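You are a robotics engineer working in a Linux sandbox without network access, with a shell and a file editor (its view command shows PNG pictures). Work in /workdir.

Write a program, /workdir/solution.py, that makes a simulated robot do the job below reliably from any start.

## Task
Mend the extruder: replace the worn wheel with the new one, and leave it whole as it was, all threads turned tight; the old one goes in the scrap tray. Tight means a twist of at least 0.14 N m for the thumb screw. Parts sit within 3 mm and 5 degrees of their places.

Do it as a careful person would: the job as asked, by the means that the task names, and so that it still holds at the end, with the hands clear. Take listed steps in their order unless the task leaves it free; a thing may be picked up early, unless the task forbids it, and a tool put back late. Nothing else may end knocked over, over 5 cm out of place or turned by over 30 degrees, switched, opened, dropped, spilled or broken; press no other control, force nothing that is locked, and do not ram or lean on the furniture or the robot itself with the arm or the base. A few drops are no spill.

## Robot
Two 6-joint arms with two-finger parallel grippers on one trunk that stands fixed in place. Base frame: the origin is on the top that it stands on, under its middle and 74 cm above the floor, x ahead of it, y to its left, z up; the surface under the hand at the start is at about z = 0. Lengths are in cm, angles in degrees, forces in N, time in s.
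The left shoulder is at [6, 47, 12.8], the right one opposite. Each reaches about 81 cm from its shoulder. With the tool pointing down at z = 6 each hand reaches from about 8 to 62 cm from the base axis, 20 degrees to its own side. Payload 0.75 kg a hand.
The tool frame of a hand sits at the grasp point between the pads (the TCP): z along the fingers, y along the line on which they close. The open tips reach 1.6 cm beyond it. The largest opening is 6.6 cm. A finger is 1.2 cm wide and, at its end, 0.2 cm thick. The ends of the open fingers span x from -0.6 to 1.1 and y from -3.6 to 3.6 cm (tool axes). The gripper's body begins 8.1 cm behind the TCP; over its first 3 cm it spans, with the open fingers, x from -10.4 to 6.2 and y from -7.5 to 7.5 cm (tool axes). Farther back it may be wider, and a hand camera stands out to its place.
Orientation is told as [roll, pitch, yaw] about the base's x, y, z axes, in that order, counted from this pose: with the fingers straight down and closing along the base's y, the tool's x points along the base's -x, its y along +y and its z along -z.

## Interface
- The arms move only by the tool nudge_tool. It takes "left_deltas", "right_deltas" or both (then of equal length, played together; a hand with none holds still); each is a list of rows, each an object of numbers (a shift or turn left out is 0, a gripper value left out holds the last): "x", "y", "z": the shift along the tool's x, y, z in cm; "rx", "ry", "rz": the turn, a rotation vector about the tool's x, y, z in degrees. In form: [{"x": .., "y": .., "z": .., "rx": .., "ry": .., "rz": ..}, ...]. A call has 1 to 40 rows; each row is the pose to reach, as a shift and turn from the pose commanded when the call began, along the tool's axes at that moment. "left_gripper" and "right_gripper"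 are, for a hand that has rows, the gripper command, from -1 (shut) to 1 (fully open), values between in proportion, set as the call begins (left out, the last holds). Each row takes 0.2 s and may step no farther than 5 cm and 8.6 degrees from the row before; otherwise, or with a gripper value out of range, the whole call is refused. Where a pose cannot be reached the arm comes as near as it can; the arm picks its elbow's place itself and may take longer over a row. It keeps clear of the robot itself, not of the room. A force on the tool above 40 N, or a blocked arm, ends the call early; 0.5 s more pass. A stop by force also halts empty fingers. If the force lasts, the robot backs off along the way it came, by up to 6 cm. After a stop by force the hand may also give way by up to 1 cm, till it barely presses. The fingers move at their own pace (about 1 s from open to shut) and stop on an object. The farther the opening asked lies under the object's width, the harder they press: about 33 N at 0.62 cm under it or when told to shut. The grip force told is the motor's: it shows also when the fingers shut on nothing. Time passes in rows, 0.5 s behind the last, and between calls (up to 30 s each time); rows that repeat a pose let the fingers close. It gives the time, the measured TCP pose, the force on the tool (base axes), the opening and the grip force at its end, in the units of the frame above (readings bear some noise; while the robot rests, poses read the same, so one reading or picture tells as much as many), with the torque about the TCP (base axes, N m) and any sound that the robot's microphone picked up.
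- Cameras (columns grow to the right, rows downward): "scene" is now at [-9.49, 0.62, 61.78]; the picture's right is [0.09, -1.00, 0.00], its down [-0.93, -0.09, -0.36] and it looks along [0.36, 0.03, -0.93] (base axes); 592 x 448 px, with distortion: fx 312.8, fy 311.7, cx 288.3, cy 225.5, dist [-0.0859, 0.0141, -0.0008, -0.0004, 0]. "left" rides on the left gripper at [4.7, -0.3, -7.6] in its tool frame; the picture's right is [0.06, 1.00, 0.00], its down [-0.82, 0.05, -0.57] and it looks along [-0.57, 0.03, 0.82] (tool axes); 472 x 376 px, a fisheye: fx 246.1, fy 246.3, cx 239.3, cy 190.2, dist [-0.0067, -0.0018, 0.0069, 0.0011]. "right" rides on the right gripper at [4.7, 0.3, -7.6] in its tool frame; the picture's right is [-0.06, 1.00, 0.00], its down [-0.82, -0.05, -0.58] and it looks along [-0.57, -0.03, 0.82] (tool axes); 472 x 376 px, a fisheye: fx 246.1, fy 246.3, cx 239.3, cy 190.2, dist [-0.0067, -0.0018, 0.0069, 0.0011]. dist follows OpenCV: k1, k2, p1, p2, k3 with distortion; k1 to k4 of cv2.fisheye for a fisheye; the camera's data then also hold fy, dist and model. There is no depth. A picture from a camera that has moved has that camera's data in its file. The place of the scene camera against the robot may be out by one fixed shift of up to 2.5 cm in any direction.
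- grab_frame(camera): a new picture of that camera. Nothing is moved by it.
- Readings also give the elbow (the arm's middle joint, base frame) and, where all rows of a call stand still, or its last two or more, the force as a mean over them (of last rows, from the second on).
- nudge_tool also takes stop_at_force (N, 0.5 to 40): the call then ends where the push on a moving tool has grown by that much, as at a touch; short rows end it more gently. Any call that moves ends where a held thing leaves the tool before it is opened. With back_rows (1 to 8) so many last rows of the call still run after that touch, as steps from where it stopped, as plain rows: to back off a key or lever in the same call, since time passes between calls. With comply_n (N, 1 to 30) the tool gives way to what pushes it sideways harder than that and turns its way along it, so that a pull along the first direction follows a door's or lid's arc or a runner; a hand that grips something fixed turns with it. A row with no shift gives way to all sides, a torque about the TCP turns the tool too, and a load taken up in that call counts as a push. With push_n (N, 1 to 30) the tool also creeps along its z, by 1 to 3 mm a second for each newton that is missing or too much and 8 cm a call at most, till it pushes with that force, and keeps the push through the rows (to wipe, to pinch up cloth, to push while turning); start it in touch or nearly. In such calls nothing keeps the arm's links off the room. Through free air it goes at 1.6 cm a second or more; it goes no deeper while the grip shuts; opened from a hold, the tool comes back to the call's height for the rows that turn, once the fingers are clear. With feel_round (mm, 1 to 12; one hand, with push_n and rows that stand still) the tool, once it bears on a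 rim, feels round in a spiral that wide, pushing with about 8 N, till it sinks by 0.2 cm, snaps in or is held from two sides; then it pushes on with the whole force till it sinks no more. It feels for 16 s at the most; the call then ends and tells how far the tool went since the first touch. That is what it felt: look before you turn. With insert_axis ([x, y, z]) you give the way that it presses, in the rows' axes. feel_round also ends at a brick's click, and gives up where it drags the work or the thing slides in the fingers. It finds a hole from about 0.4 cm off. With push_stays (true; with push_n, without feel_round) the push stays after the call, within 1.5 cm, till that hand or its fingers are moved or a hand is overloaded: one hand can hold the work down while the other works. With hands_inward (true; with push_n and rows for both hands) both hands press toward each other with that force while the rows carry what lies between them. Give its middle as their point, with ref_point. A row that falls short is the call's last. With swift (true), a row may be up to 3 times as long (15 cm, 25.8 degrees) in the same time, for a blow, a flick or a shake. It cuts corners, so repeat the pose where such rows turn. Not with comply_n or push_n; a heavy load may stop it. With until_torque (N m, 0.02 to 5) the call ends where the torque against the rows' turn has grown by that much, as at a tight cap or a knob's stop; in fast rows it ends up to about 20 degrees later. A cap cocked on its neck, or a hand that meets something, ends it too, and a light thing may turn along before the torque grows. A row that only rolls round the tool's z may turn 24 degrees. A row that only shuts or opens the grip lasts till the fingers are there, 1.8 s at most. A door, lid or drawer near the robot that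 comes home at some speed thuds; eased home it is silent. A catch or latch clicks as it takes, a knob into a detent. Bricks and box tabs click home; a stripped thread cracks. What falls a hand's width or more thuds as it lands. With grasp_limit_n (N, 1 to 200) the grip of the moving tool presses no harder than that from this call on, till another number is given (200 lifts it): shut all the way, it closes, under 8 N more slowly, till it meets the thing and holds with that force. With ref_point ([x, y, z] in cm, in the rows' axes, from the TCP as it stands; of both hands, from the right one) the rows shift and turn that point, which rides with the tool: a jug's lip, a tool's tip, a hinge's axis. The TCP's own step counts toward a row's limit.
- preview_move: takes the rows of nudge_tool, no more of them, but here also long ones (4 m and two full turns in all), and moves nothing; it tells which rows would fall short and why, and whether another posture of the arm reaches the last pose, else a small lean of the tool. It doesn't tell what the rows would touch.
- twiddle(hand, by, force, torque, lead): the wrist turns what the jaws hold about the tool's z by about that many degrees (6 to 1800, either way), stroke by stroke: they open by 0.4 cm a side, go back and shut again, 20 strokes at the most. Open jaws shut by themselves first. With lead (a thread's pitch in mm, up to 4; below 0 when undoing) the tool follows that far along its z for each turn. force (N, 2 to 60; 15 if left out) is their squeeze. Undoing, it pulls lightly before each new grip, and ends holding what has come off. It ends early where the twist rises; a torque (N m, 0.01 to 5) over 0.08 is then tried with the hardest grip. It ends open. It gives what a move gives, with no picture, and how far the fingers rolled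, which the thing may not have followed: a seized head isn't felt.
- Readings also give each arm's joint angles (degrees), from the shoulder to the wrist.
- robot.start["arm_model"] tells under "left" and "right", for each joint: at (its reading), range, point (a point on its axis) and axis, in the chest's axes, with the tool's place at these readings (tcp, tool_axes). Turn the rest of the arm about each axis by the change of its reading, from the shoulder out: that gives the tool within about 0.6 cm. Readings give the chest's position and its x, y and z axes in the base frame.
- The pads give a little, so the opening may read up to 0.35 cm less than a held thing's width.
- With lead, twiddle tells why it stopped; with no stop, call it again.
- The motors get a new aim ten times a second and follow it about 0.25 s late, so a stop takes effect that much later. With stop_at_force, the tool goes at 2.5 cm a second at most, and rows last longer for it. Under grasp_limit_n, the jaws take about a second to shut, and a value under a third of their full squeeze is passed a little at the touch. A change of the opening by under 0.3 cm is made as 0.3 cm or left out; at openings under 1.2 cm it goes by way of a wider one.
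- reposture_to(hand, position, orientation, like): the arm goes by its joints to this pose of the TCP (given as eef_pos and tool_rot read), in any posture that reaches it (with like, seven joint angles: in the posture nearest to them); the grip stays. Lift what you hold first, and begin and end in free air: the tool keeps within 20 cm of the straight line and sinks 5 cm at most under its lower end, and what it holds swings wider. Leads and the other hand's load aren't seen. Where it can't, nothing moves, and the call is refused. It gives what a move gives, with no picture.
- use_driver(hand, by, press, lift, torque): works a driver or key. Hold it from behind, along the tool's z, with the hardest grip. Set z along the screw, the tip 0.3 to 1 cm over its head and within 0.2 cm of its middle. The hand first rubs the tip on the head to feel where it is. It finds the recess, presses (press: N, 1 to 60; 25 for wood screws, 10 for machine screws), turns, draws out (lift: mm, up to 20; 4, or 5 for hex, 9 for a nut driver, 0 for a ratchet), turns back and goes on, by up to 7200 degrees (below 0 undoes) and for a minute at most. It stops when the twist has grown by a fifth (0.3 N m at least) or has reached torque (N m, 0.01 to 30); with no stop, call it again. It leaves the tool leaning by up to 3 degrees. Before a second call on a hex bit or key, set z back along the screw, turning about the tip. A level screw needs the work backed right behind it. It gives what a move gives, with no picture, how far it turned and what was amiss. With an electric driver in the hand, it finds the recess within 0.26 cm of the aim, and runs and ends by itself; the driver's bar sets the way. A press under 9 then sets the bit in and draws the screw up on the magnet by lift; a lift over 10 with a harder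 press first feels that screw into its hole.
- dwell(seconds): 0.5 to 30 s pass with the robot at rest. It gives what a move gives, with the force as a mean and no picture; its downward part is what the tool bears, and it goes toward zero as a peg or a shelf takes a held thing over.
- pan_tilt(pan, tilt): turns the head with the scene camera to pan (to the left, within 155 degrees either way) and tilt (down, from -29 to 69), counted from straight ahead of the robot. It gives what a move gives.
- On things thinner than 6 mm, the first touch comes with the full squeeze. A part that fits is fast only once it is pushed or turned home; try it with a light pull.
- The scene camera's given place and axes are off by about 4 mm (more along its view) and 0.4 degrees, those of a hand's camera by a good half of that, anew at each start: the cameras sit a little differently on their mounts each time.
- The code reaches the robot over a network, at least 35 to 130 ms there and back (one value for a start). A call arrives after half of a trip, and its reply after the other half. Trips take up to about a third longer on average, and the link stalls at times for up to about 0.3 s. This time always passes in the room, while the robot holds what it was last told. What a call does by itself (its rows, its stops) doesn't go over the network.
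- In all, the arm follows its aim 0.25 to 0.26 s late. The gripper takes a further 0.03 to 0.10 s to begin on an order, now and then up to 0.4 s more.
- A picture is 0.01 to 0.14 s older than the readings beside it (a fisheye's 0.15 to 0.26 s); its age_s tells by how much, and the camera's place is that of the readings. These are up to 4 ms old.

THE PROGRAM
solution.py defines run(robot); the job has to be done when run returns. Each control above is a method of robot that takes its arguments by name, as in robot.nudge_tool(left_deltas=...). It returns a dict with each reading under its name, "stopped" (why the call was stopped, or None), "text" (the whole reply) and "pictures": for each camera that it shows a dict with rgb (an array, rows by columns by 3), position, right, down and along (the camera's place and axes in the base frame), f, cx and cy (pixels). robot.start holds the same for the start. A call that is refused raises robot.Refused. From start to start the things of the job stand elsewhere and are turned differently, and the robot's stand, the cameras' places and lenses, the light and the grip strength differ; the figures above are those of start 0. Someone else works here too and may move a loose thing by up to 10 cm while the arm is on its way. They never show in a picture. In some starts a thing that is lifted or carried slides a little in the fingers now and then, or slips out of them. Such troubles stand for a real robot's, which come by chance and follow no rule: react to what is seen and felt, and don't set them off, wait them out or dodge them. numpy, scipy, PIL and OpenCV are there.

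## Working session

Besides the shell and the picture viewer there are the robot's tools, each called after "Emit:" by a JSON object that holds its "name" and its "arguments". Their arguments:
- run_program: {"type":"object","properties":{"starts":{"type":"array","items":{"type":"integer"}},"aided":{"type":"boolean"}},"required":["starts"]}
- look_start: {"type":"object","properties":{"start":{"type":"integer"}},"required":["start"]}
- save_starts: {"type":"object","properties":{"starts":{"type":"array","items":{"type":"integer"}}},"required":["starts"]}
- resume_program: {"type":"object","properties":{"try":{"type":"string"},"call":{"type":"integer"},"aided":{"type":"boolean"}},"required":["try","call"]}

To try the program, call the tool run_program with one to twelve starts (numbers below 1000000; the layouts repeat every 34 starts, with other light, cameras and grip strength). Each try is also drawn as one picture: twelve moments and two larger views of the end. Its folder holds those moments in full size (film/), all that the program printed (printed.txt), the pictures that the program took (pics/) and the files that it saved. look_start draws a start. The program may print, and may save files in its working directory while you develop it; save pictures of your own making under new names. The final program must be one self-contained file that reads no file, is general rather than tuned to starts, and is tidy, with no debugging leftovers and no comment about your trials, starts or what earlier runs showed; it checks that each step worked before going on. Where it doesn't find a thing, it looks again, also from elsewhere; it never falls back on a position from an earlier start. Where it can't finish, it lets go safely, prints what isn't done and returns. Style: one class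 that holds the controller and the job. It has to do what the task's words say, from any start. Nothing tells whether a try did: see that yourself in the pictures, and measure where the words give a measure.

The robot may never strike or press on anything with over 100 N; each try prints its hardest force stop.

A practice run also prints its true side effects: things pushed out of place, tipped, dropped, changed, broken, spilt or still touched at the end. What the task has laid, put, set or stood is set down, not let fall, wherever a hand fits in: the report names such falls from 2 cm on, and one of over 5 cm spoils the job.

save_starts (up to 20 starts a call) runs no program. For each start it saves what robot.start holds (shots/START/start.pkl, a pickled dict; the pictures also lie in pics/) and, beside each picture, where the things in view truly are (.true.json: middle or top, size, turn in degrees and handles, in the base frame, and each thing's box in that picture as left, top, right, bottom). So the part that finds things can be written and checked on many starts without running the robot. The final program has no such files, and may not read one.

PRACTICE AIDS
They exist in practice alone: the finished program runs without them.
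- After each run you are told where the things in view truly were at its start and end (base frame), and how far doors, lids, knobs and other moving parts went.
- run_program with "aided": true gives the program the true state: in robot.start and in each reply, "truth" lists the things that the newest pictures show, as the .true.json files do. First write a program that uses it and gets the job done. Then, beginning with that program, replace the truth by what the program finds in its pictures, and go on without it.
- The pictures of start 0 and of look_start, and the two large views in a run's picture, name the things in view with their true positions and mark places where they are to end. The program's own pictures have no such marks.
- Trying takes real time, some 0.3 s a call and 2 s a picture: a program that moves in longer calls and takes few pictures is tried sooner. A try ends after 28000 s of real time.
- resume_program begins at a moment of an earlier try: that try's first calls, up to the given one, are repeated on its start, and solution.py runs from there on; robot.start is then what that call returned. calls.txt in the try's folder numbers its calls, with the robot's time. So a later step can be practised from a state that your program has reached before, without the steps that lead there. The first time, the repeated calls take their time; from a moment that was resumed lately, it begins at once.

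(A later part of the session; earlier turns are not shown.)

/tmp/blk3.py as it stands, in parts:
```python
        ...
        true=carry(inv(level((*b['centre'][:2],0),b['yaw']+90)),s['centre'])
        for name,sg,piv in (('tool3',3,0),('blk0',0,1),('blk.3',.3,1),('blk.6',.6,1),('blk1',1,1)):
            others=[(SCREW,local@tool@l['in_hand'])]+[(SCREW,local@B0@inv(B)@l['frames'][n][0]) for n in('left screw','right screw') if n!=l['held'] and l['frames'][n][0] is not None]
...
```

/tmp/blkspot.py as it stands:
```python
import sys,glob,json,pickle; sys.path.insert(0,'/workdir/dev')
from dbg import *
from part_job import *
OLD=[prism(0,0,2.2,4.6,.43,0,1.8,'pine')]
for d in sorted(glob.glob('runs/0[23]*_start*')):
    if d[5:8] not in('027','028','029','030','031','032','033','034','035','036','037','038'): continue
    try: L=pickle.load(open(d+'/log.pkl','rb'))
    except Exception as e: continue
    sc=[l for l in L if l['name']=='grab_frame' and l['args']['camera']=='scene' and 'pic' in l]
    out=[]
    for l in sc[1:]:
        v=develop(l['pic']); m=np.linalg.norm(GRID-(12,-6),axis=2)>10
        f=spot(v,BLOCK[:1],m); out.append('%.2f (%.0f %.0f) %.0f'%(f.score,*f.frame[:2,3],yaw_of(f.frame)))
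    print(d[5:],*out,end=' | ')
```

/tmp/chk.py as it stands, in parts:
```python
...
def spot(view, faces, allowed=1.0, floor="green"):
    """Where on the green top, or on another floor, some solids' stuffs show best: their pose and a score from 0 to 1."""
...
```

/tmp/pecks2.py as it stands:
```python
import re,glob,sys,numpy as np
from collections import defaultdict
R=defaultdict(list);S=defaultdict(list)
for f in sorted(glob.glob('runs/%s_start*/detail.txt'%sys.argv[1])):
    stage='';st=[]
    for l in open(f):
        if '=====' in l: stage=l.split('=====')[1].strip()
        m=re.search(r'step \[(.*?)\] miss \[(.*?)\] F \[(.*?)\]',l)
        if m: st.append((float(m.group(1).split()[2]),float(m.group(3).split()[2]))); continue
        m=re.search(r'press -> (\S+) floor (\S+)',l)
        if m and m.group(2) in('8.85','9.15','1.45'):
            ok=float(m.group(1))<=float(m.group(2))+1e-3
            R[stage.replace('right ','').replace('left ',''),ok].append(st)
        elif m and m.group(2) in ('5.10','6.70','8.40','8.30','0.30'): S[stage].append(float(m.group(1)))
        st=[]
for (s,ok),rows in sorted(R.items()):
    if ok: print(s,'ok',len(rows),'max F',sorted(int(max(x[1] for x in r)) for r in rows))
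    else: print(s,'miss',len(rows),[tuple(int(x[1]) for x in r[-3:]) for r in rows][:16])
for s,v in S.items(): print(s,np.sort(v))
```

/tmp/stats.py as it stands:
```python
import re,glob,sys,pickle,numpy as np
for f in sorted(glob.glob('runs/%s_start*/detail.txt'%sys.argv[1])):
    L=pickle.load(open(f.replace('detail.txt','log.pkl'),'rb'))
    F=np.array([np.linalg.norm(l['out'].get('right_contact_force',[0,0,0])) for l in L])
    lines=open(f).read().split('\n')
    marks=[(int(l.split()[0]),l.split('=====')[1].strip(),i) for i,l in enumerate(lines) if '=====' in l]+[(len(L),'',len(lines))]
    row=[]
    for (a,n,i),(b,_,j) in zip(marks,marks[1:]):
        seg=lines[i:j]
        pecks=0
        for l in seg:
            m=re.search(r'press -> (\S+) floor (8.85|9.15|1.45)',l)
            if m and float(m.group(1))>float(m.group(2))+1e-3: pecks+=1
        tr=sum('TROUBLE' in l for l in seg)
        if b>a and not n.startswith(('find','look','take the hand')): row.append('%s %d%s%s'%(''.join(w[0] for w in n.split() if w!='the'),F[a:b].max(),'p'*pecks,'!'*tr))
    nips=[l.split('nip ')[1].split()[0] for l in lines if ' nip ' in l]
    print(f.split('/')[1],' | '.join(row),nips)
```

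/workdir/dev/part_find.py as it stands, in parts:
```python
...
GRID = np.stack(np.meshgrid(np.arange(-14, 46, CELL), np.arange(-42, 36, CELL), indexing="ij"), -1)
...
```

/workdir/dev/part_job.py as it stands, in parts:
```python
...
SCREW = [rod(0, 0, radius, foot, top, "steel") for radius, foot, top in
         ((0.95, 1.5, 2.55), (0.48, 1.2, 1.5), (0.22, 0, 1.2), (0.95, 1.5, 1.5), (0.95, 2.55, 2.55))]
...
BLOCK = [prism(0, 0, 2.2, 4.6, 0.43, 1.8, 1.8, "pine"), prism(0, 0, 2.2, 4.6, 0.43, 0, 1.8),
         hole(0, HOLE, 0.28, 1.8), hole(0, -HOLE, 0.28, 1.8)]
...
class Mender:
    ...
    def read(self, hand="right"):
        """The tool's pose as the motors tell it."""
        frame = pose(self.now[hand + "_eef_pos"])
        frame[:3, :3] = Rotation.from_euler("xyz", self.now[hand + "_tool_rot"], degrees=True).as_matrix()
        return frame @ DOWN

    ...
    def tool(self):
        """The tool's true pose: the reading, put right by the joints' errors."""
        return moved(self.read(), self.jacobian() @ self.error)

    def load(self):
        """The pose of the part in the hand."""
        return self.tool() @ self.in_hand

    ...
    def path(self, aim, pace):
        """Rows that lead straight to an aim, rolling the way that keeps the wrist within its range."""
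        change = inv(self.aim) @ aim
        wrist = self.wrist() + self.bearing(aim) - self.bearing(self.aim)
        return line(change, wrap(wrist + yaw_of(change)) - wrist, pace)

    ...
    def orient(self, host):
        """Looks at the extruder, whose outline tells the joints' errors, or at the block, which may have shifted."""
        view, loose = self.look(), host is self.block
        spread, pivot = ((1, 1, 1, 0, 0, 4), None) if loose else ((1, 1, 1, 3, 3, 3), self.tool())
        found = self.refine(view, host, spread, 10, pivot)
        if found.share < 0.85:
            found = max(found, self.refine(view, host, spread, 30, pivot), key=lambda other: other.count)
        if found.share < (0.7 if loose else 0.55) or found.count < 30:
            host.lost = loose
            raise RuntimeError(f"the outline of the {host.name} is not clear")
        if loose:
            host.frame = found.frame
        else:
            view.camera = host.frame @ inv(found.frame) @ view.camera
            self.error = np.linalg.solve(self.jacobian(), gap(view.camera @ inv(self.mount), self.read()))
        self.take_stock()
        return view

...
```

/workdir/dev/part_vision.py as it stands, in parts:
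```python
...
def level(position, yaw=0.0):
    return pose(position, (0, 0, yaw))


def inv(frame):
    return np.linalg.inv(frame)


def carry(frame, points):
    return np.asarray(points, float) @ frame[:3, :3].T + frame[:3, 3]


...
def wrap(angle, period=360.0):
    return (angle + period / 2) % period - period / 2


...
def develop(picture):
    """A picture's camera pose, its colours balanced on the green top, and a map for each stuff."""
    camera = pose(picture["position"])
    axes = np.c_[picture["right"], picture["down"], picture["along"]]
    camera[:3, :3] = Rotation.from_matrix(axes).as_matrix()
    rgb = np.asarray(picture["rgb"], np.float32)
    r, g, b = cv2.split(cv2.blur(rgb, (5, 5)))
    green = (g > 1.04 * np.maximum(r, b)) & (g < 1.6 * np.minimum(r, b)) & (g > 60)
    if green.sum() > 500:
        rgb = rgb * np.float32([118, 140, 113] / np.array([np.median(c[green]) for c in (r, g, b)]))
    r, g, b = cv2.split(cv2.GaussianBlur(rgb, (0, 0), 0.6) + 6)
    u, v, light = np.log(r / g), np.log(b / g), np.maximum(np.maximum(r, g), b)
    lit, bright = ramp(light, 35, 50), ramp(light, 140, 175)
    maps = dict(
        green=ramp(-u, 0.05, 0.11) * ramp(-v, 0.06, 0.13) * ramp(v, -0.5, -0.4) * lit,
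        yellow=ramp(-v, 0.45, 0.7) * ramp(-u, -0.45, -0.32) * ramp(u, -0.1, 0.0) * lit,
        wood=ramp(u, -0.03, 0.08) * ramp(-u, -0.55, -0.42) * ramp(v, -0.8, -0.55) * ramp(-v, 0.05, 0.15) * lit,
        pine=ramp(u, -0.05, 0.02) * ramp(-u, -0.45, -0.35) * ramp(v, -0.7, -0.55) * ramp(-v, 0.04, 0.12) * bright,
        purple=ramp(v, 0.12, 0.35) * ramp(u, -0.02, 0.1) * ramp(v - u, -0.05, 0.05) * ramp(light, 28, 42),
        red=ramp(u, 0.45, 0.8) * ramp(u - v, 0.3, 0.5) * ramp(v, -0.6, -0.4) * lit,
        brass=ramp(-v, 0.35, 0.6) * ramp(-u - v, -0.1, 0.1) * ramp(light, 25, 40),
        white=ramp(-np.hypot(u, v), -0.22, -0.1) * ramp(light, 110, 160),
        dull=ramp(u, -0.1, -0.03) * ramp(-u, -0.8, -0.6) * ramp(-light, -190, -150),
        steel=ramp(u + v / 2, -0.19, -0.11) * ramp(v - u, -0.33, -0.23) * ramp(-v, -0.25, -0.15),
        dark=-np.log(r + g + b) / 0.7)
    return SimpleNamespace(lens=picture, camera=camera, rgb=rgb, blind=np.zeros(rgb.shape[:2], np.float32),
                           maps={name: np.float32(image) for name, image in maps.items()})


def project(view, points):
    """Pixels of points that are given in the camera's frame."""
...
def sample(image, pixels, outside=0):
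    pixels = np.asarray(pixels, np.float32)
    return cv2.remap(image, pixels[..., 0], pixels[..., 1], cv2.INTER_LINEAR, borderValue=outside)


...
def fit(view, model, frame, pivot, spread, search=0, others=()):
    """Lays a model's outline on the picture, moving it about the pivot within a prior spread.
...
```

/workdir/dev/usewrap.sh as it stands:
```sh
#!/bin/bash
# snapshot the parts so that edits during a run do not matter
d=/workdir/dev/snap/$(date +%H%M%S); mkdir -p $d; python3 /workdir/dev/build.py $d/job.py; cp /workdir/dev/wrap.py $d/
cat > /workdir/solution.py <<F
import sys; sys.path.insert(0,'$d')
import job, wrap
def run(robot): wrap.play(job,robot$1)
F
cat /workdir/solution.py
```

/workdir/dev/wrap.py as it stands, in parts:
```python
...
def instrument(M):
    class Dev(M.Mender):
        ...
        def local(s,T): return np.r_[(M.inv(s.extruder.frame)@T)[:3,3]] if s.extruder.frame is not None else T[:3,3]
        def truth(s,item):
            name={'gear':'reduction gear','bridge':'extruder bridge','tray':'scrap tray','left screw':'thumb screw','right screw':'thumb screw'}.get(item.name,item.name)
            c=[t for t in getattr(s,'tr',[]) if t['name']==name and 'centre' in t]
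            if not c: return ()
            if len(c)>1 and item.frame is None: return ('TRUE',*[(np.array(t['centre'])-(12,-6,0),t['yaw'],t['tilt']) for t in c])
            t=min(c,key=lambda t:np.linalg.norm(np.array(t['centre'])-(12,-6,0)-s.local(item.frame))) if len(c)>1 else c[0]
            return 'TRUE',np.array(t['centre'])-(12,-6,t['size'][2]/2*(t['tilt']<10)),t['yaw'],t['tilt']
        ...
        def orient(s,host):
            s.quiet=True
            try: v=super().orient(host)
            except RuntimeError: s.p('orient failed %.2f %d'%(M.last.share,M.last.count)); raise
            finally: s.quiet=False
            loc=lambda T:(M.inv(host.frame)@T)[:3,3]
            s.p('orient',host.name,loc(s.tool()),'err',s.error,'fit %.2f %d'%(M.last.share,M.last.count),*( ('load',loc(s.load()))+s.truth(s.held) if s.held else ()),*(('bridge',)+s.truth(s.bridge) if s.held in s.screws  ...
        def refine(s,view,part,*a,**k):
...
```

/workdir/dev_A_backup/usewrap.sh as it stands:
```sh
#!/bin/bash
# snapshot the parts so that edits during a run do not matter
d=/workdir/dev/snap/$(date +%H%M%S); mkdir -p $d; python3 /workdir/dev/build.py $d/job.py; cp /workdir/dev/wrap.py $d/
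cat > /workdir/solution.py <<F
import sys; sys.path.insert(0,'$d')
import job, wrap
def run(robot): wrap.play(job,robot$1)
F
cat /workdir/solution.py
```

```bash
cd /workdir; sed -i 's/wood=ramp(u, -0.03, 0.08) \* ramp(-u, -0.55, -0.42) \* ramp(v, -0.8, -0.55) \* ramp(-v, 0.05, 0.15) \* lit/wood=ramp(u, -0.08, 0.02) * ramp(-u, -0.55, -0.42) * ramp(v, -0.8, -0.55) * ramp(-v, 0.02, 0.1) * lit/' dev/part_vision.py; grep -n "wood=\|pine=" dev/part_vision.py; cat > /tmp/blkcol.py <<'E'
import sys,glob,json,pickle; sys.path.insert(0,'/workdir/dev')
from dbg import *
from part_job import *
for d in ('028_start16','034_start16','035_start30','033_start10','038_start13','034_start3'):
    L=pickle.load(open('runs/'+d+'/log.pkl','rb'))
    P=[l for l in L if l['name']=='grab_frame' and 'pic' in l]
    sc=[l for l in P if l['args']['camera']=='scene'][1:2]
    hs=[l for l in P if l['args']['camera']=='right' and np.linalg.norm(np.array(l['pic']['position'][:2])-(18,-24))<8][:4]
    for l in sc+hs:
        v=develop(l['pic']); f=spot(v,BLOCK[:1],np.linalg.norm(GRID-(18,-24),axis=2)<5)
        if f.frame is None: print(d,'none'); continue
        px=project(v,carry(inv(v.camera)@f.frame,[(x,y,1.8) for x in(-1.2,1.2) for y in (-3.5,-1,1,3.5)]))[None]
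        c=sample(cv2.GaussianBlur(v.rgb,(0,0),.6)+6,px)[0]; raw=sample(np.float32(l['pic']['rgb']),px)[0]
        print(d,l['args']['camera'],'%.2f'%f.score,'raw',np.median(raw,0),'light',np.sort(c.max(1))[[0,2,4,7]].round(),'u',np.sort(np.log(c[:,0]/c[:,1]))[[0,4,7]],'v',np.sort(np.log(c[:,2]/c[:,1]))[[0,4,7]])
E
python3 /tmp/blkcol.py
```

```text
194:        wood=ramp(u, -0.08, 0.02) * ramp(-u, -0.55, -0.42) * ramp(v, -0.8, -0.55) * ramp(-v, 0.02, 0.1) * lit,
195:        pine=ramp(u, -0.05, 0.02) * ramp(-u, -0.45, -0.35) * ramp(v, -0.7, -0.55) * ramp(-v, 0.04, 0.12) * bright,
028_start16 scene 0.54 raw [221.81 199.86 157.34] light [199. 202. 204. 206.] u [-0.01 -0.    0.  ] v [-0.19 -0.18 -0.17]
034_start16 scene 0.70 raw [219.16 196.37 152.56] light [203. 205. 205. 207.] u [0.01 0.01 0.01] v [-0.2  -0.18 -0.17]
034_start16 right 0.95 raw [218.57 190.78 132.89] light [186. 192. 194. 201.] u [0.03 0.05 0.06] v [-0.35 -0.29 -0.23]
034_start16 right 0.54 raw [219.95 189.39 125.67] light [ 17. 190. 198. 213.] u [-0.    0.05  0.11] v [-0.38 -0.24 -0.04]
034_start16 right 0.59 raw [235.08 202.62 136.01] light [139. 178. 187. 193.] u [-0.15  0.04  0.07] v [-0.37 -0.29 -0.2 ]
034_start16 right 0.27 raw [135.74 145.12 100.8 ] light [110. 133. 144. 193.] u [-0.15  0.    0.12] v [-0.41 -0.21 -0.18]
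035_start30 scene 0.69 raw [235.62 208.91 159.8 ] light [213. 214. 218. 220.] u [0.01 0.01 0.01] v [-0.19 -0.16 -0.15]
035_start30 right 0.94 raw [237.46 209.09 138.23] light [209. 210. 213. 216.] u [0.05 0.06 0.06] v [-0.33 -0.29 -0.26]
035_start30 right 0.94 raw [231.15 203.54 134.54] light [208. 209. 212. 217.] u [0.04 0.06 0.07] v [-0.34 -0.31 -0.27]
035_start30 right 0.94 raw [235.17 205.74 136.32] light [208. 212. 213. 220.] u [0.04 0.06 0.07] v [-0.34 -0.3  -0.26]
035_start30 right 0.94 raw [231.17 202.89 134.54] light [207. 212. 213. 217.] u [0.04 0.06 0.07] v [-0.34 -0.3  -0.26]
033_start10 scene 0.77 raw [217.3  200.89 162.05] light [206. 209. 212. 215.] u [0.01 0.02 0.03] v [-0.2  -0.19 -0.17]
033_start10 right 0.94 raw [215.52 183.18 129.34] light [204. 209. 211. 214.] u [0.05 0.06 0.08] v [-0.34 -0.31 -0.27]
038_start13 scene 0.87 raw [200.71 173.49 128.08] light [241. 241. 252. 259.] u [0.09 0.1  0.12] v [-0.3  -0.28 -0.26]
038_start13 right 0.96 raw [185.6  153.58 102.2 ] light [238. 244. 248. 255.] u [0.12 0.14 0.15] v [-0.4  -0.37 -0.35]
038_start13 right 0.62 raw [181.41 146.81  98.33] light [ 79. 233. 251. 264.] u [-0.08  0.14  0.18] v [-0.41 -0.33 -0.1 ]
038_start13 right 0.83 raw [175.69 141.32  90.51] light [194. 222. 240. 253.] u [0.13 0.18 0.2 ] v [-0.43 -0.39 -0.35]
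038_start13 right 0.26 raw [119.16  99.9   68.49] light [ 21.  75. 162. 238.] u [-0.17  0.17  0.23] v [-0.51 -0.37 -0.11]
034_start3 scene 0.85 raw [215.93 199.03 170.03] light [200. 204. 207. 208.] u [0.03 0.04 0.04] v [-0.23 -0.21 -0.21]
034_start3 right 0.89 raw [202.43 178.95 140.55] light [202. 206. 212. 219.] u [0.06 0.08 0.09] v [-0.34 -0.29 -0.25]
034_start3 right 0.53 raw [168.   146.07 109.89] light [ 14. 205. 220. 234.] u [0.02 0.1  0.12] v [-0.39 -0.26 -0.08]
034_start3 right 0.64 raw [183.19 159.94 118.79] light [132. 187. 200. 206.] u [-0.16  0.08  0.12] v [-0.39 -0.31 -0.18]
034_start3 right 0.28 raw [147.51 117.41  78.93] light [ 17.  86. 174. 201.] u [0.02 0.12 0.21] v [-0.44 -0.36 -0.07]
```

```bash
cd /workdir; sed -i 's/pine=ramp(u, -0.05, 0.02)/pine=ramp(u, -0.09, -0.02)/' dev/part_vision.py; python3 /tmp/blkspot.py | tr '|' '\n' | awk '{print $2,$1}' | sort | head -4; python3 - <<'E'
t=open('/tmp/blk3.py').read()
a=t.index("        for name,sg,piv"); b=t.index("            est=")
t=t[:a]+"""        for name,d in (('true',(0,0,0)),('off',(.8,-.6,3))):
            others=[(SCREW,local@tool@l['in_hand'])]+[(SCREW,local@B0@inv(B)@l['frames'][n][0]) for n in('left screw','right screw') if n!=l['held'] and l['frames'][n][0] is not None]
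            P=local@B0@level((*d[:2],0),d[2]) if tool[2,3]>12 else local@B0
            r=fit(v,BLOCK,P,P,(1,1,1,0,0,4),10,others)
            if r.share<.85: r=max(r,fit(v,BLOCK,P,P,(1,1,1,0,0,4),30,others),key=lambda f:f.count)
"""+t[b:]
open('/tmp/blk7.py','w').write(t)
E
python3 /tmp/blk7.py
```

```text
 
0.82 028_start12
0.83 037_start12
0.86 027_start2
('off', 'far', 0) 42 mean [ 0.03 -0.09  0.22 -0.   -0.    1.    0.23] sd [0.06 0.06 0.08 0.   0.   0.   0.14] min share 0.98
('true', 'far', 0) 42 mean [ 0.03 -0.09  0.22 -0.   -0.    1.    0.23] sd [0.06 0.06 0.08 0.   0.   0.01 0.14] min share 0.98
('off', 'near', 0) 67 mean [ 0.02 -0.05  0.15 -0.   -0.    0.96  0.17] sd [0.06 0.05 0.07 0.   0.   0.06 0.1 ] min share 0.71
('true', 'near', 0) 67 mean [ 0.02 -0.05  0.15 -0.   -0.    0.96  0.17] sd [0.06 0.05 0.07 0.   0.   0.06 0.1 ] min share 0.71
('off', 'far', 1) 12 mean [ 0.02 -0.    0.15 -0.    0.    0.99  0.19] sd [0.06 0.08 0.05 0.   0.   0.03 0.11] min share 0.89
('true', 'far', 1) 12 mean [ 0.02 -0.    0.15 -0.    0.    0.99  0.19] sd [0.05 0.08 0.05 0.   0.   0.03 0.11] min share 0.89
('off', 'near', 1) 23 mean [ 0.01 -0.01  0.03  0.    0.    0.98  0.07] sd [0.05 0.06 0.05 0.   0.   0.04 0.07] min share 0.88
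('true', 'near', 1) 23 mean [ 0.01 -0.01  0.03  0.    0.    0.98  0.07] sd [0.05 0.06 0.05 0.   0.   0.04 0.07] min share 0.88
```

```bash
cd /workdir; sed -i 's/if found.share < (0.7 if loose else 0.55) or found.count < 30:/if found.share < 0.55 or found.count < 30:/' dev/part_job.py; python3 - <<'E'
t=open('/workdir/dev/wrap.py').read()
t=t.replace("*(('bridge',)+s.truth(s.bridge) if s.held in s.screws and host is s.extruder else ()))","*(('bridge',)+s.truth(s.bridge) if s.held in s.screws and host is s.extruder else ()),*(('block',s.local(host.frame))+s.truth(host) if host is s.block else ()))")
open('/workdir/dev/wrap.py','w').write(t)
E
dev/usewrap.sh
```

```text
import sys; sys.path.insert(0,'/workdir/dev/snap/190328')
import job, wrap
def run(robot): wrap.play(job,robot)
```

Emit:
{"name": "run_program", "arguments": {"starts": [100,101,102,103,104,105,106,107], "aided": true}}

```text
start 100: the program ran to its end; ended at 866 s after 699 calls; force stops 0; side effects: none; picture: runs/039_start100/film.png
truly, at the start (base frame, cm): new wheel middle [9.8, -16.3, 0.8], turned -57.0 degrees; reduction gear middle [12.0, -6.0, 7.8], turned -90.0 degrees; extruder bridge middle [12.0, -6.0, 9.1], turned -90.0 degrees; thumb screw middle [12.0, -1.4, 9.6], turned -90.0 degrees; thumb screw middle [12.0, -10.6, 9.6], turned -90.0 degrees; scrap top [12.0, 14.0, 0.4], turned -90.0 degrees; leaflet middle [42.1, -32.0, 13.3], turned 90.0 degrees; screw block middle [18.0, -24.0, 0.9], turned -90.0 degrees; leaflet middle [30.1, 14.4, 13.3], turned -93.0 degrees
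truly, at the end (base frame, cm): reduction gear middle [12.0, -6.0, 7.8], turned -91.0 degrees; extruder bridge middle [12.0, -6.0, 9.1], turned -91.0 degrees; thumb screw middle [12.0, -1.4, 9.6], turned 139.0 degrees; thumb screw middle [12.0, -10.6, 9.6], turned 140.0 degrees; worn wheel middle [10.6, 12.8, 1.2], turned -88.0 degrees; scrap top [12.0, 14.1, 0.4], turned -90.0 degrees; leaflet middle [42.1, -32.0, 13.3], turned 90.0 degrees; screw block middle [18.2, -23.8, 0.9], turned -91.0 degrees; leaflet middle [30.1, 14.4, 13.3], turned -93.0 degrees
The extruder is mended.

start 101: the program ran to its end; ended at 930 s after 801 calls; force stops 0; side effects: none; picture: runs/039_start101/film.png
truly, at the start (base frame, cm): new wheel middle [2.6, -13.5, 0.8], turned -96.0 degrees; reduction gear middle [12.0, -6.0, 7.8], turned -90.0 degrees; extruder bridge middle [12.0, -6.0, 9.1], turned -90.0 degrees; thumb screw middle [12.0, -1.4, 9.6], turned -90.0 degrees; thumb screw middle [12.0, -10.6, 9.6], turned -90.0 degrees; scrap top [12.0, 14.0, 0.4], turned -90.0 degrees; leaflet middle [42.1, -32.0, 13.3], turned 90.0 degrees; screw block middle [18.0, -24.0, 0.9], turned -90.0 degrees; leaflet middle [28.6, 11.7, 13.3], turned -91.0 degrees
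truly, at the end (base frame, cm): reduction gear middle [12.0, -6.0, 7.8], turned -91.0 degrees; extruder bridge middle [12.0, -6.0, 9.1], turned -91.0 degrees; thumb screw middle [12.0, -1.4, 9.6], turned 133.0 degrees; thumb screw middle [12.0, -10.6, 9.6], turned 138.0 degrees; worn wheel middle [12.2, 12.0, 1.2], turned -133.0 degrees; scrap top [11.9, 13.6, 0.4], turned -90.0 degrees; leaflet middle [42.1, -32.0, 13.3], turned 90.0 degrees; screw block middle [18.1, -23.5, 0.9], turned -91.0 degrees; leaflet middle [28.6, 11.7, 13.3], turned -91.0 degrees
fit the gear: the gear is not where it was
The extruder is mended.

start 102: the program ran to its end; ended at 845 s after 691 calls; force stops 0; side effects: none; picture: runs/039_start102/film.png
truly, at the start (base frame, cm): new wheel middle [11.5, -21.0, 0.8], turned -167.0 degrees; reduction gear middle [12.0, -6.0, 7.8], turned -90.0 degrees; extruder bridge middle [12.0, -6.0, 9.1], turned -90.0 degrees; thumb screw middle [12.0, -1.4, 9.6], turned -90.0 degrees; thumb screw middle [12.0, -10.6, 9.6], turned -90.0 degrees; scrap top [12.0, 14.0, 0.4], turned -90.0 degrees; leaflet middle [42.1, -32.0, 13.3], turned 90.0 degrees; leaflet middle [33.6, 23.3, 13.3], turned -95.0 degrees; screw block middle [18.0, -24.0, 0.9], turned -90.0 degrees; thumb nut middle [64.0, -34.5, 0.7], turned 90.0 degrees; thumb nut middle [64.0, -29.5, 0.7], turned 90.0 degrees; thumb nut middle [64.0, -24.5, 0.7], turned 90.0 degrees
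truly, at the end (base frame, cm): reduction gear middle [12.0, -6.0, 7.8], turned -91.0 degrees; extruder bridge middle [12.0, -6.0, 9.1], turned -90.0 degrees; thumb screw middle [12.0, -1.4, 9.6], turned -43.0 degrees; thumb screw middle [12.0, -10.6, 9.6], turned 84.0 degrees; worn wheel middle [12.0, 14.8, 1.2], turned -91.0 degrees; scrap top [12.1, 13.9, 0.4], turned -90.0 degrees; leaflet middle [42.1, -32.0, 13.3], turned 90.0 degrees; screw block middle [18.1, -23.8, 0.9], turned -91.0 degrees; leaflet middle [33.6, 23.3, 13.3], turned -95.0 degrees
The extruder is mended.

start 103: the program ran to its end; ended at 889 s after 729 calls; force stops 0; side effects: none; picture: runs/039_start103/film.png
truly, at the start (base frame, cm): new wheel middle [5.5, -21.0, 0.8], turned 63.0 degrees; reduction gear middle [12.0, -6.0, 7.8], turned -90.0 degrees; extruder bridge middle [12.0, -6.0, 9.1], turned -90.0 degrees; thumb screw middle [12.0, -1.4, 9.6], turned -90.0 degrees; thumb screw middle [12.0, -10.6, 9.6], turned -90.0 degrees; scrap top [16.5, 5.8, 0.4], turned 177.0 degrees; leaflet middle [42.1, -32.0, 13.3], turned 90.0 degrees; leaflet middle [41.5, 16.1, 13.3], turned -84.0 degrees; screw block middle [18.0, -24.0, 0.9], turned -90.0 degrees
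truly, at the end (base frame, cm): reduction gear middle [12.0, -6.0, 7.8], turned -90.0 degrees; extruder bridge middle [12.0, -6.0, 9.1], turned -89.0 degrees; thumb screw middle [12.0, -1.4, 9.6], turned 126.0 degrees; thumb screw middle [12.0, -10.6, 9.6], turned 121.0 degrees; worn wheel middle [16.8, 6.4, 1.2], turned -89.0 degrees; scrap top [16.5, 5.8, 0.4], turned 177.0 degrees; screw block middle [18.2, -23.7, 0.9], turned -91.0 degrees; leaflet middle [42.1, -32.0, 13.3], turned 90.0 degrees; leaflet middle [41.5, 16.1, 13.3], turned -84.0 degrees
fit the new wheel: the new wheel is not where it was
The extruder is mended.

start 104: the program ran to its end; ended at 838 s after 700 calls; force stops 0; side effects: none; picture: runs/039_start104/film.png
truly, at the start (base frame, cm): new wheel middle [5.2, -17.0, 0.8], turned -164.0 degrees; reduction gear middle [12.0, -6.0, 7.8], turned -90.0 degrees; extruder bridge middle [12.0, -6.0, 9.1], turned -90.0 degrees; thumb screw middle [12.0, -1.4, 9.6], turned -90.0 degrees; thumb screw middle [12.0, -10.6, 9.6], turned -90.0 degrees; scrap top [12.0, 14.0, 0.4], turned -90.0 degrees; leaflet middle [42.1, -32.0, 13.3], turned 90.0 degrees; screw block middle [18.0, -24.0, 0.9], turned -90.0 degrees; leaflet middle [42.1, 14.6, 13.3], turned -83.0 degrees
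truly, at the end (base frame, cm): reduction gear middle [12.0, -6.0, 7.8], turned -91.0 degrees; extruder bridge middle [12.0, -6.0, 9.1], turned -91.0 degrees; thumb screw middle [12.0, -1.4, 9.6], turned 136.0 degrees; thumb screw middle [12.0, -10.6, 9.6], turned 144.0 degrees; worn wheel middle [12.1, 14.9, 1.2], turned -91.0 degrees; scrap top [12.1, 14.1, 0.4], turned -90.0 degrees; screw block middle [18.2, -23.7, 0.9], turned -91.0 degrees; leaflet middle [42.1, -32.0, 13.3], turned 90.0 degrees; leaflet middle [42.1, 14.6, 13.3], turned -83.0 degrees
The extruder is mended.

start 105: the simulator could not run this start; take another

start 106: the program ran to its end; ended at 773 s after 656 calls; force stops 0; side effects: none; picture: runs/039_start106/film.png
truly, at the start (base frame, cm): new wheel middle [3.2, -20.0, 0.8], turned -137.0 degrees; reduction gear middle [12.0, -6.0, 7.8], turned -90.0 degrees; extruder bridge middle [12.0, -6.0, 9.1], turned -90.0 degrees; thumb screw middle [12.0, -1.4, 9.6], turned -90.0 degrees; thumb screw middle [12.0, -10.6, 9.6], turned -90.0 degrees; scrap top [12.0, 14.0, 0.4], turned -90.0 degrees; leaflet middle [42.1, -32.0, 13.3], turned 90.0 degrees; screw block middle [18.0, -24.0, 0.9], turned -90.0 degrees; leaflet middle [33.7, 19.1, 13.3], turned -85.0 degrees
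truly, at the end (base frame, cm): reduction gear middle [12.0, -6.0, 7.8], turned -7.0 degrees; extruder bridge middle [12.0, -6.0, 9.1], turned -90.0 degrees; thumb screw middle [12.0, -1.4, 9.6], turned -47.0 degrees; thumb screw middle [12.0, -10.6, 9.6], turned 139.0 degrees; worn wheel middle [12.1, 15.0, 1.2], turned -90.0 degrees; scrap top [12.0, 14.0, 0.4], turned -90.0 degrees; leaflet middle [42.1, -32.0, 13.3], turned 90.0 degrees; screw block middle [18.0, -24.4, 0.9], turned -90.0 degrees; leaflet middle [33.7, 19.1, 13.3], turned -85.0 degrees
The extruder is mended.

start 107: the program ran to its end; ended at 847 s after 674 calls; force stops 0; side effects: none; picture: runs/039_start107/film.png
truly, at the start (base frame, cm): new wheel middle [6.1, -15.6, 0.8], turned 112.0 degrees; reduction gear middle [12.0, -6.0, 7.8], turned -90.0 degrees; extruder bridge middle [12.0, -6.0, 9.1], turned -90.0 degrees; thumb screw middle [12.0, -1.4, 9.6], turned -90.0 degrees; thumb screw middle [12.0, -10.6, 9.6], turned -90.0 degrees; scrap top [12.0, 14.0, 0.4], turned -90.0 degrees; leaflet middle [42.1, -32.0, 13.3], turned 90.0 degrees; leaflet middle [36.1, 22.9, 13.3], turned -74.0 degrees; scrap tray middle [12.0, 14.0, 1.3], turned -90.0 degrees; screw block middle [18.0, -24.0, 0.9], turned -90.0 degrees; thumb nut middle [64.0, -34.5, 0.7], turned 90.0 degrees; thumb nut middle [64.0, -29.5, 0.7], turned 90.0 degrees; belt pulley middle [60.0, 9.0, 0.8], turned 90.0 degrees; ring roller middle [69.5, -34.0, 0.7], turned 90.0 degrees; ring roller middle [69.5, -29.5, 0.7], turned 90.0 degrees; ring roller middle [74.0, -34.0, 0.7], turned 90.0 degrees
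truly, at the end (base frame, cm): reduction gear middle [12.0, -6.0, 7.8], turned -92.0 degrees; extruder bridge middle [12.0, -6.0, 9.1], turned -90.0 degrees; thumb screw middle [12.0, -1.4, 9.6], turned 130.0 degrees; thumb screw middle [12.0, -10.6, 9.6], turned 119.0 degrees; worn wheel middle [12.0, 14.9, 1.2], turned -89.0 degrees; scrap top [12.0, 14.0, 0.4], turned -90.0 degrees; leaflet middle [42.1, -32.0, 13.3], turned 90.0 degrees; screw block middle [18.2, -23.8, 0.9], turned -90.0 degrees; leaflet middle [36.1, 22.9, 13.3], turned -74.0 degrees
The extruder is mended.
```

```bash
cd /workdir; rm -rf runs/039_start105/detail.txt; python3 /tmp/stats.py 039; python3 /tmp/pecks.py 039; python3 /tmp/pecks2.py 039 | cut -c1-250; grep -H "floor 7.30" runs/039*/detail.txt | awk '{print $1,$(NF-2)}' | tr '\n' ' '
```

```text
039_start100 tors 19 | tols 17 | tob 12 | tog 24 | pwwit 9 | fnw 16 | fg 16 | fb 16 | frs 14 | fls 14ppppp | trs 12 | tls 13 ['0.31', '0.31']
039_start101 tors 18p | tols 13 | tob 29 | tog 16 | pwwit 7 | fnw 12 | fg 15p! | fb 17 | frs 12 | fls 11 | trs 14 | tls 14 ['0.30', '0.03', '0.30']
039_start102 tors 12 | tols 16 | tob 15 | tog 15 | pwwit 8 | fnw 19 | fg 14 | fb 15p | frs 16p | fls 13 | trs 13 | tls 13 ['0.30', '0.26']
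039_start103 tors 17 | tols 17 | tob 14 | tog 12 | pwwit 6 | fnw 13! | fg 14 | fb 18 | frs 13 | fls 9 | trs 13 | tls 18 ['0.30', '0.05', '0.07', '0.30']
039_start104 tors 17 | tols 14 | tob 13 | tog 13 | pwwit 11 | fnw 20 | fg 21 | fb 15 | frs 15pppppp | fls 15pp | trs 14 | tls 11 ['0.30', '0.29']
039_start106 tors 18 | tols 10 | tob 15 | tog 13 | pwwit 8 | fnw 17 | fg 14 | fb 22 | frs 14 | fls 13 | trs 9 | tls 12 ['0.32', '0.31']
039_start107 tors 17 | tols 16 | tob 12 | tog 14 | pwwit 6 | fnw 15 | fg 13 | fb 15 | frs 11 | fls 12 | trs 11 | tls 13 ['0.29', '0.31']
fit the new wheel
  39100 +0.00 +0.05 z-0.10 | 39101 +0.00 +0.09 z-0.03 | 39102 -0.01 +0.04 z-0.07 | 39103 -0.03 +0.01 z-0.11 | 39104 +0.00 +0.03 z-0.07 | 39106 +0.03 +0.01 z-0.12 | 39107 +0.02 +0.04 z-0.07
  mean [ 0.    0.04 -0.06  0.43 -0.08] sd [0.02 0.03 0.03 0.49 0.03]
fit the gear
  39100 +0.01 +0.01 z+0.08 | 39101 +0.07 +0.12 z+0.02 MISS | 39102 +0.04 +0.02 z+0.01 | 39103 +0.01 -0.07 z+0.09 | 39104 -0.05 +0.03 z+0.05 | 39106 +0.01 -0.02 z+0.00 | 39107 +0.04 +0.05 z+0.02
  mean [ 0.02  0.02 -0.07  0.43  0.04] sd [0.03 0.05 0.05 0.49 0.03]
fit the bridge
  39100 +0.01 -0.03 z-0.01 | 39101 +0.04 -0.01 z-0.02 | 39102 +0.02 -0.02 z+0.00 MISS | 39103 +0.06 +0.08 z-0.02 | 39104 +0.01 +0.00 z+0.01 | 39106 +0.02 +0.05 z+0.00 | 39107 -0.01 +0.00 z+0.00
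  mean [ 0.02  0.01 -0.06  0.29 -0.01] sd [0.02 0.04 0.04 0.45 0.01]
fit the right screw
  39100 -0.06 +0.05 z+0.04 | 39101 -0.03 +0.07 z-0.01 | 39102 -0.06 +0.03 z+0.01 MISS | 39103 +0.00 +0.03 z+0.00 | 39104 -0.16 +0.04 z+0.29 MISS | 39106 -0.12 -0.02 z+0.08 | 39107 -0.07 +0.03 z-0.01
  mean [-0.07  0.03 -0.07  0.14  0.06] sd [0.05 0.03 0.14 0.35 0.1 ]
fit the left screw
  39100 -0.18 +0.00 z-0.15 MISS | 39101 -0.10 -0.01 z+0.00 | 39102 -0.05 +0.02 z+0.01 | 39103 -0.05 +0.03 z+0.00 | 39104 -0.10 -0.02 z-0.04 MISS | 39106 +0.07 -0.04 z-0.01 | 39107 -0.06 +0.04 z+0.20
  mean [-0.07  0.   -0.07  0.29  0.  ] sd [0.07 0.03 0.05 0.45 0.1 ]
fit the bridge miss 1 [(0, 0, 14)]
fit the bridge ok 7 max F [2, 3, 5, 6, 12, 12, 12]
fit the gear miss 1 [(2, 1, 8)]
fit the gear ok 7 max F [2, 2, 2, 2, 2, 2, 2]
fit the new wheel ok 7 max F [1, 2, 2, 2, 2, 5, 6]
fit the screw miss 14 [(0, 3, 13), (1, 7, 6), (1, 7, 12), (0, 1, 9), (0, 4, 3), (1, 7, 14), (1, 1, 10), (2, 1, 14), (1, 1, 11), (1, 1, 15), (1, 10), (1, 1, 8), (0, 1, 10), (1, 1, 12)]
fit the screw ok 14 max F [1, 1, 1, 1, 1, 2, 2, 2, 2, 2, 3, 4, 4, 6]
take out the screw miss 1 [(0, 5, 9)]
take out the screw ok 14 max F [2, 2, 2, 2, 2, 2, 2, 2, 2, 2, 2, 3, 4, 5]
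take out the right screw [0.47 0.55 0.57 0.58 0.59 0.59 0.62]
take out the left screw [0.49 0.5  0.52 0.53 0.55 0.6  0.6 ]
fit the new wheel [5.43 5.45 5.45 5.46 5.47 5.47 5.51]
fit the gear [6.91 6.93 6.98 6.98 7.   7.04 7.05]
fit the bridge [8.72 8.72 8.73 8.74 8.77 8.78 8.8 ]
fit the right screw [8.59 8.61 8.61 8.62 8.63 8.7  8.7 ]
fit the left screw [8.62 8.64 8.68 8.7  8.71 8.72 8.78]
runs/039_start100/detail.txt: 7.05 runs/039_start101/detail.txt: 7.68 runs/039_start101/detail.txt: 7.66 runs/039_start101/detail.txt: 7.64 runs/039_start101/detail.txt: 7.30 runs/039_start102/detail.txt: 7.09 runs/039_start103/detail.txt: 7.16 runs/039_start104/detail.txt: 7.13 runs/039_start106/detail.txt: 7.71 runs/039_start106/detail.txt: 7.72 runs/039_start106/detail.txt: 7.72 runs/039_start106/detail.txt: 7.73 runs/039_start106/detail.txt: 7.71 runs/039_start106/detail.txt: 7.06 runs/039_start107/detail.txt: 7.17 
```

```bash
cd /workdir; awk '/fit the right screw/{f=1} /fit the left/{f=0} f' runs/039_start104/detail.txt | grep -v "  step" | cut -c1-215 | sed 's/err \[[^]]*\]//' ; awk '/fit the left screw/{f=1} /tighten/{f=0} f' runs/039_start100/detail.txt | grep -v "  step" | cut -c1-215| sed 's/err \[[^]]*\]//' | head -24
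```

```text
 375   471 ===== fit the right screw
 378   474 orient screw block [-0.53  2.42 16.02]  fit 1.00 132 block [  5.54 -18.05   0.12] TRUE [  6. -18.   0.] -90.0 0
 380   476 orient screw block [-0.29  2.98  7.2 ]  fit 1.00 99 block [  5.63 -18.16   0.13] TRUE [  6. -18.   0.] -90.0 0
 383   480 close right screw 1.85 32.8 moved [-0.01 -0.03 -0.12] F [ 0.07 -0.5   3.41]
 387   483 choose [ 12.37 -11.32  12.46] yaw 170 axis [ 0. -0. -1.] cost 8.3 crowd 0.0 strain 0.0 36 options 0.0 s
 391   490 orient extruder [ 0.02 -4.47 15.56]  fit 0.93 207 load [ 0.26 -4.57 12.6 ] TRUE [ 0.1 -4.5 12.4] 179.0 1 bridge TRUE [0.  0.  8.7] -90.0 0
 391   490 refine right screw [ 0.26 -4.57 12.53] 80.1 0.77 27 in hand [ 0.26 -0.    3.03] was [ 0.26 -0.    2.96] TRUE [ 0.1 -4.5 12.4] 179.0 1
 391   490 refine right screw [ 0.27 -4.57 12.55] 80.1 0.77 27 in hand [ 0.27 -0.    3.  ] was [ 0.26 -0.    2.96] TRUE [ 0.1 -4.5 12.4] 179.0 1
 394   492 orient extruder [-0.32 -4.59 13.52]  fit 0.99 208 load [-0.04 -4.64 10.51] TRUE [-0.2 -4.6 10.1] -180.0 0 bridge TRUE [0.  0.  8.7] -90.0 0
 394   492 refine right screw [-0.04 -4.63 10.23] 80.0 0.61 20 in hand [ 0.27 -0.    3.29] was [0.27 0.   3.  ] TRUE [-0.2 -4.6 10.1] -180.0 0
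 394   492 refine right screw [ 0.05 -4.65 10.4 ] 80.0 0.50 16 in hand [ 0.36 -0.    3.12] was [0.27 0.   3.  ] TRUE [-0.2 -4.6 10.1] -180.0 0
 397   495 press -> 9.74 floor 9.15
 400   498 orient extruder [-0.3  -4.52 13.68]  fit 1.00 208 load [ 0.07 -4.57 10.56] TRUE [-0.2 -4.5 10.3] -180.0 0 bridge TRUE [0.  0.  8.7] -90.0 0
 400   498 refine right screw [ 0.07 -4.57 10.55] 80.1 0.47 15 in hand [ 0.36 -0.    3.13] was [0.36 0.   3.12] TRUE [-0.2 -4.5 10.3] -180.0 0
 400   498 refine right screw [ 0.04 -4.56 10.51] 80.1 0.56 18 in hand [0.33 0.   3.17] was [0.36 0.   3.12] TRUE [-0.2 -4.5 10.3] -180.0 0
 404   502 press -> 9.74 floor 9.15
 407   505 orient extruder [-0.29 -4.58 13.69]  fit 1.00 209 load [ 0.04 -4.62 10.52] TRUE [-0.2 -4.6 10.3] -180.0 0 bridge TRUE [0.  0.  8.7] -90.0 0
 407   505 refine right screw [ 0.04 -4.62 10.47] 79.9 0.62 20 in hand [ 0.33 -0.    3.22] was [0.33 0.   3.17] TRUE [-0.2 -4.6 10.3] -180.0 0
 407   505 refine right screw [ 0.02 -4.62 10.46] 79.9 0.72 23 in hand [0.31 0.   3.23] was [0.33 0.   3.17] TRUE [-0.2 -4.6 10.3] -180.0 0
 411   509 press -> 9.63 floor 9.15
 414   512 orient extruder [-0.35 -4.48 13.92]  fit 1.00 208 load [-0.04 -4.5  10.69] TRUE [-0.2 -4.5 10.5] -180.0 1 bridge TRUE [0.  0.  8.7] -90.0 0
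 414   512 refine right screw [-0.04 -4.5  10.64] 80.0 0.56 18 in hand [ 0.31 -0.    3.28] was [ 0.31 -0.    3.23] TRUE [-0.2 -4.5 10.5] -180.0 1
 414   512 refine right screw [-0.05 -4.5  10.68] 80.0 0.47 15 in hand [0.3  0.   3.24] was [ 0.31 -0.    3.23] TRUE [-0.2 -4.5 10.5] -180.0 1
 418   516 press -> 9.66 floor 9.15
 422   519 orient extruder [-0.27 -4.4  13.82]  fit 1.00 208 load [ 0.03 -4.45 10.58] TRUE [-0.1 -4.4 10.4] -180.0 0 bridge TRUE [0.  0.  8.7] -90.0 0
 422   519 refine right screw [ 0.03 -4.45 10.56] 79.9 0.53 17 in hand [ 0.3  -0.    3.26] was [0.3  0.   3.24] TRUE [-0.1 -4.4 10.4] -180.0 0
 422   519 refine right screw [ 0.03 -4.45 10.56] 79.9 0.53 17 in hand [0.29 0.   3.26] was [0.3  0.   3.24] TRUE [-0.1 -4.4 10.4] -180.0 0
 425   522 press -> 9.60 floor 9.15
 428   525 orient extruder [-0.29 -4.63 13.75]  fit 1.00 208 load [ 0.01 -4.67 10.49] TRUE [-0.1 -4.6 10.4] -180.0 0 bridge TRUE [0.  0.  8.7] -90.0 0
 428   525 refine right screw [ 0.01 -4.67 10.51] 79.9 0.59 19 in hand [ 0.29 -0.    3.24] was [0.29 0.   3.26] TRUE [-0.1 -4.6 10.4] -180.0 0
 428   525 refine right screw [-0.02 -4.66 10.47] 79.9 0.58 19 in hand [0.26 0.   3.28] was [0.29 0.   3.26] TRUE [-0.1 -4.6 10.4] -180.0 0
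 435   532 press -> 9.54 floor 9.15
 438   534 orient extruder [-0.15 -4.52 13.98]  fit 0.99 208 load [ 0.13 -4.54 10.69] TRUE [ 0.  -4.5 10.6] -180.0 1 bridge TRUE [0.  0.  8.7] -90.0 0
 438   534 refine right screw [ 0.13 -4.54 10.67] 79.9 0.64 21 in hand [ 0.26 -0.    3.31] was [0.26 0.   3.28] TRUE [ 0.  -4.5 10.6] -180.0 1
 438   534 refine right screw [ 0.12 -4.54 10.67] 79.9 0.64 21 in hand [0.26 0.   3.31] was [0.26 0.   3.28] TRUE [ 0.  -4.5 10.6] -180.0 1
 443   540 press -> 9.14 floor 9.15
 445   542 press -> 8.70 floor 8.30
 446   543 let go right screw [ 0.  -4.6  8.6]
 428   547 ===== fit the left screw
 433   554 orient screw block [ 0.98 -1.78 15.98]  fit 0.99 134 block [  6.4  -17.52   0.34] TRUE [  6.3 -17.6   0. ] -90.0 0
 435   556 orient screw block [ 0.14 -1.86  7.11]  fit 0.93 121 block [  6.56 -17.68   0.26] TRUE [  6.3 -17.6   0. ] -90.0 0
 438   560 close left screw 1.85 33.6 moved [-0.01 -0.02 -0.03] F [-0.07  0.43  4.54]
 442   564 choose [12.09 -0.89 12.54] yaw 170 axis [ 0. -0. -1.] cost 10.5 crowd 0.0 strain 0.0 36 options 0.0 s
 446   571 orient extruder [-0.22  4.54 16.59]  fit 0.86 176 load [ 0.08  4.52 13.55] TRUE [ 0.   4.6 13.4] 167.0 1 bridge TRUE [0.  0.  8.7] -90.0 0
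 446   571 refine left screw [ 0.08  4.52 13.24] 79.9 0.21 7 in hand [ 0.3  -0.    3.35] was [ 0.3  -0.    3.04] TRUE [ 0.   4.6 13.4] 167.0 1
 446   571 refine left screw [ 0.19  4.5  13.52] 79.9 0.22 7 in hand [ 0.4  -0.    3.07] was [ 0.3  -0.    3.04] TRUE [ 0.   4.6 13.4] 167.0 1
 449   573 orient extruder [-0.53  4.66 13.43]  fit 1.00 160 load [-0.12  4.6  10.36] TRUE [-0.3  4.6 10.2] 168.0 0 bridge TRUE [0.  0.  8.7] -90.0 0
 449   573 refine left screw [-0.12  4.6  10.51] 80.1 0.12 4 in hand [0.4  0.   2.92] was [0.4  0.   3.07] TRUE [-0.3  4.6 10.2] 168.0 0
 449   573 refine left screw [-0.17  4.61 10.37] 80.1 0.16 5 in hand [0.35 0.   3.06] was [0.4  0.   3.07] TRUE [-0.3  4.6 10.2] 168.0 0
 457   582 press -> 9.65 floor 9.15
 459   584 orient extruder [-0.26  4.63 13.4 ]  fit 1.00 179 load [ 0.08  4.56 10.34] TRUE [ 0.   4.6 10.2] 167.0 0 bridge TRUE [0.  0.  8.7] -90.0 0
 459   584 refine left screw [ 0.08  4.56 10.18] 79.9 0.22 7 in hand [0.35 0.   3.22] was [0.35 0.   3.06] TRUE [ 0.   4.6 10.2] 167.0 0
 459   584 refine left screw [ 0.14  4.55 10.32] 79.9 0.19 6 in hand [ 0.4  -0.    3.08] was [0.35 0.   3.06] TRUE [ 0.   4.6 10.2] 167.0 0
 466   592 press -> 9.64 floor 9.15
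 469   594 orient extruder [-0.45  4.62 13.28]  fit 1.00 179 load [-0.05  4.55 10.21] TRUE [-0.2  4.6 10.1] 167.0 0 bridge TRUE [0.  0.  8.7] -90.0 0
 469   594 refine left screw [-0.05  4.55 10.26] 79.9 0.13 4 in hand [0.4  0.   3.03] was [0.4  0.   3.08] TRUE [-0.2  4.6 10.1] 167.0 0
 469   594 refine left screw [-0.12  4.56 10.23] 79.9 0.15 5 in hand [0.33 0.   3.06] was [0.4  0.   3.08] TRUE [-0.2  4.6 10.1] 167.0 0
 475   601 press -> 9.65 floor 9.15
 477   602 orient extruder [-0.37  4.68 13.49]  fit 1.00 180 load [-0.07  4.61 10.43] TRUE [-0.1  4.6 10.3] 168.0 1 bridge TRUE [0.  0.  8.7] -90.0 0
 477   602 refine left screw [-0.07  4.61 10.27] 80.3 0.16 5 in hand [ 0.33 -0.    3.22] was [0.33 0.   3.06] TRUE [-0.1  4.6 10.3] 168.0 1
 477   602 refine left screw [ 0.    4.6  10.41] 80.3 0.12 4 in hand [ 0.4  -0.    3.08] was [0.33 0.   3.06] TRUE [-0.1  4.6 10.3] 168.0 1
 481   607 press -> 9.62 floor 9.15
```

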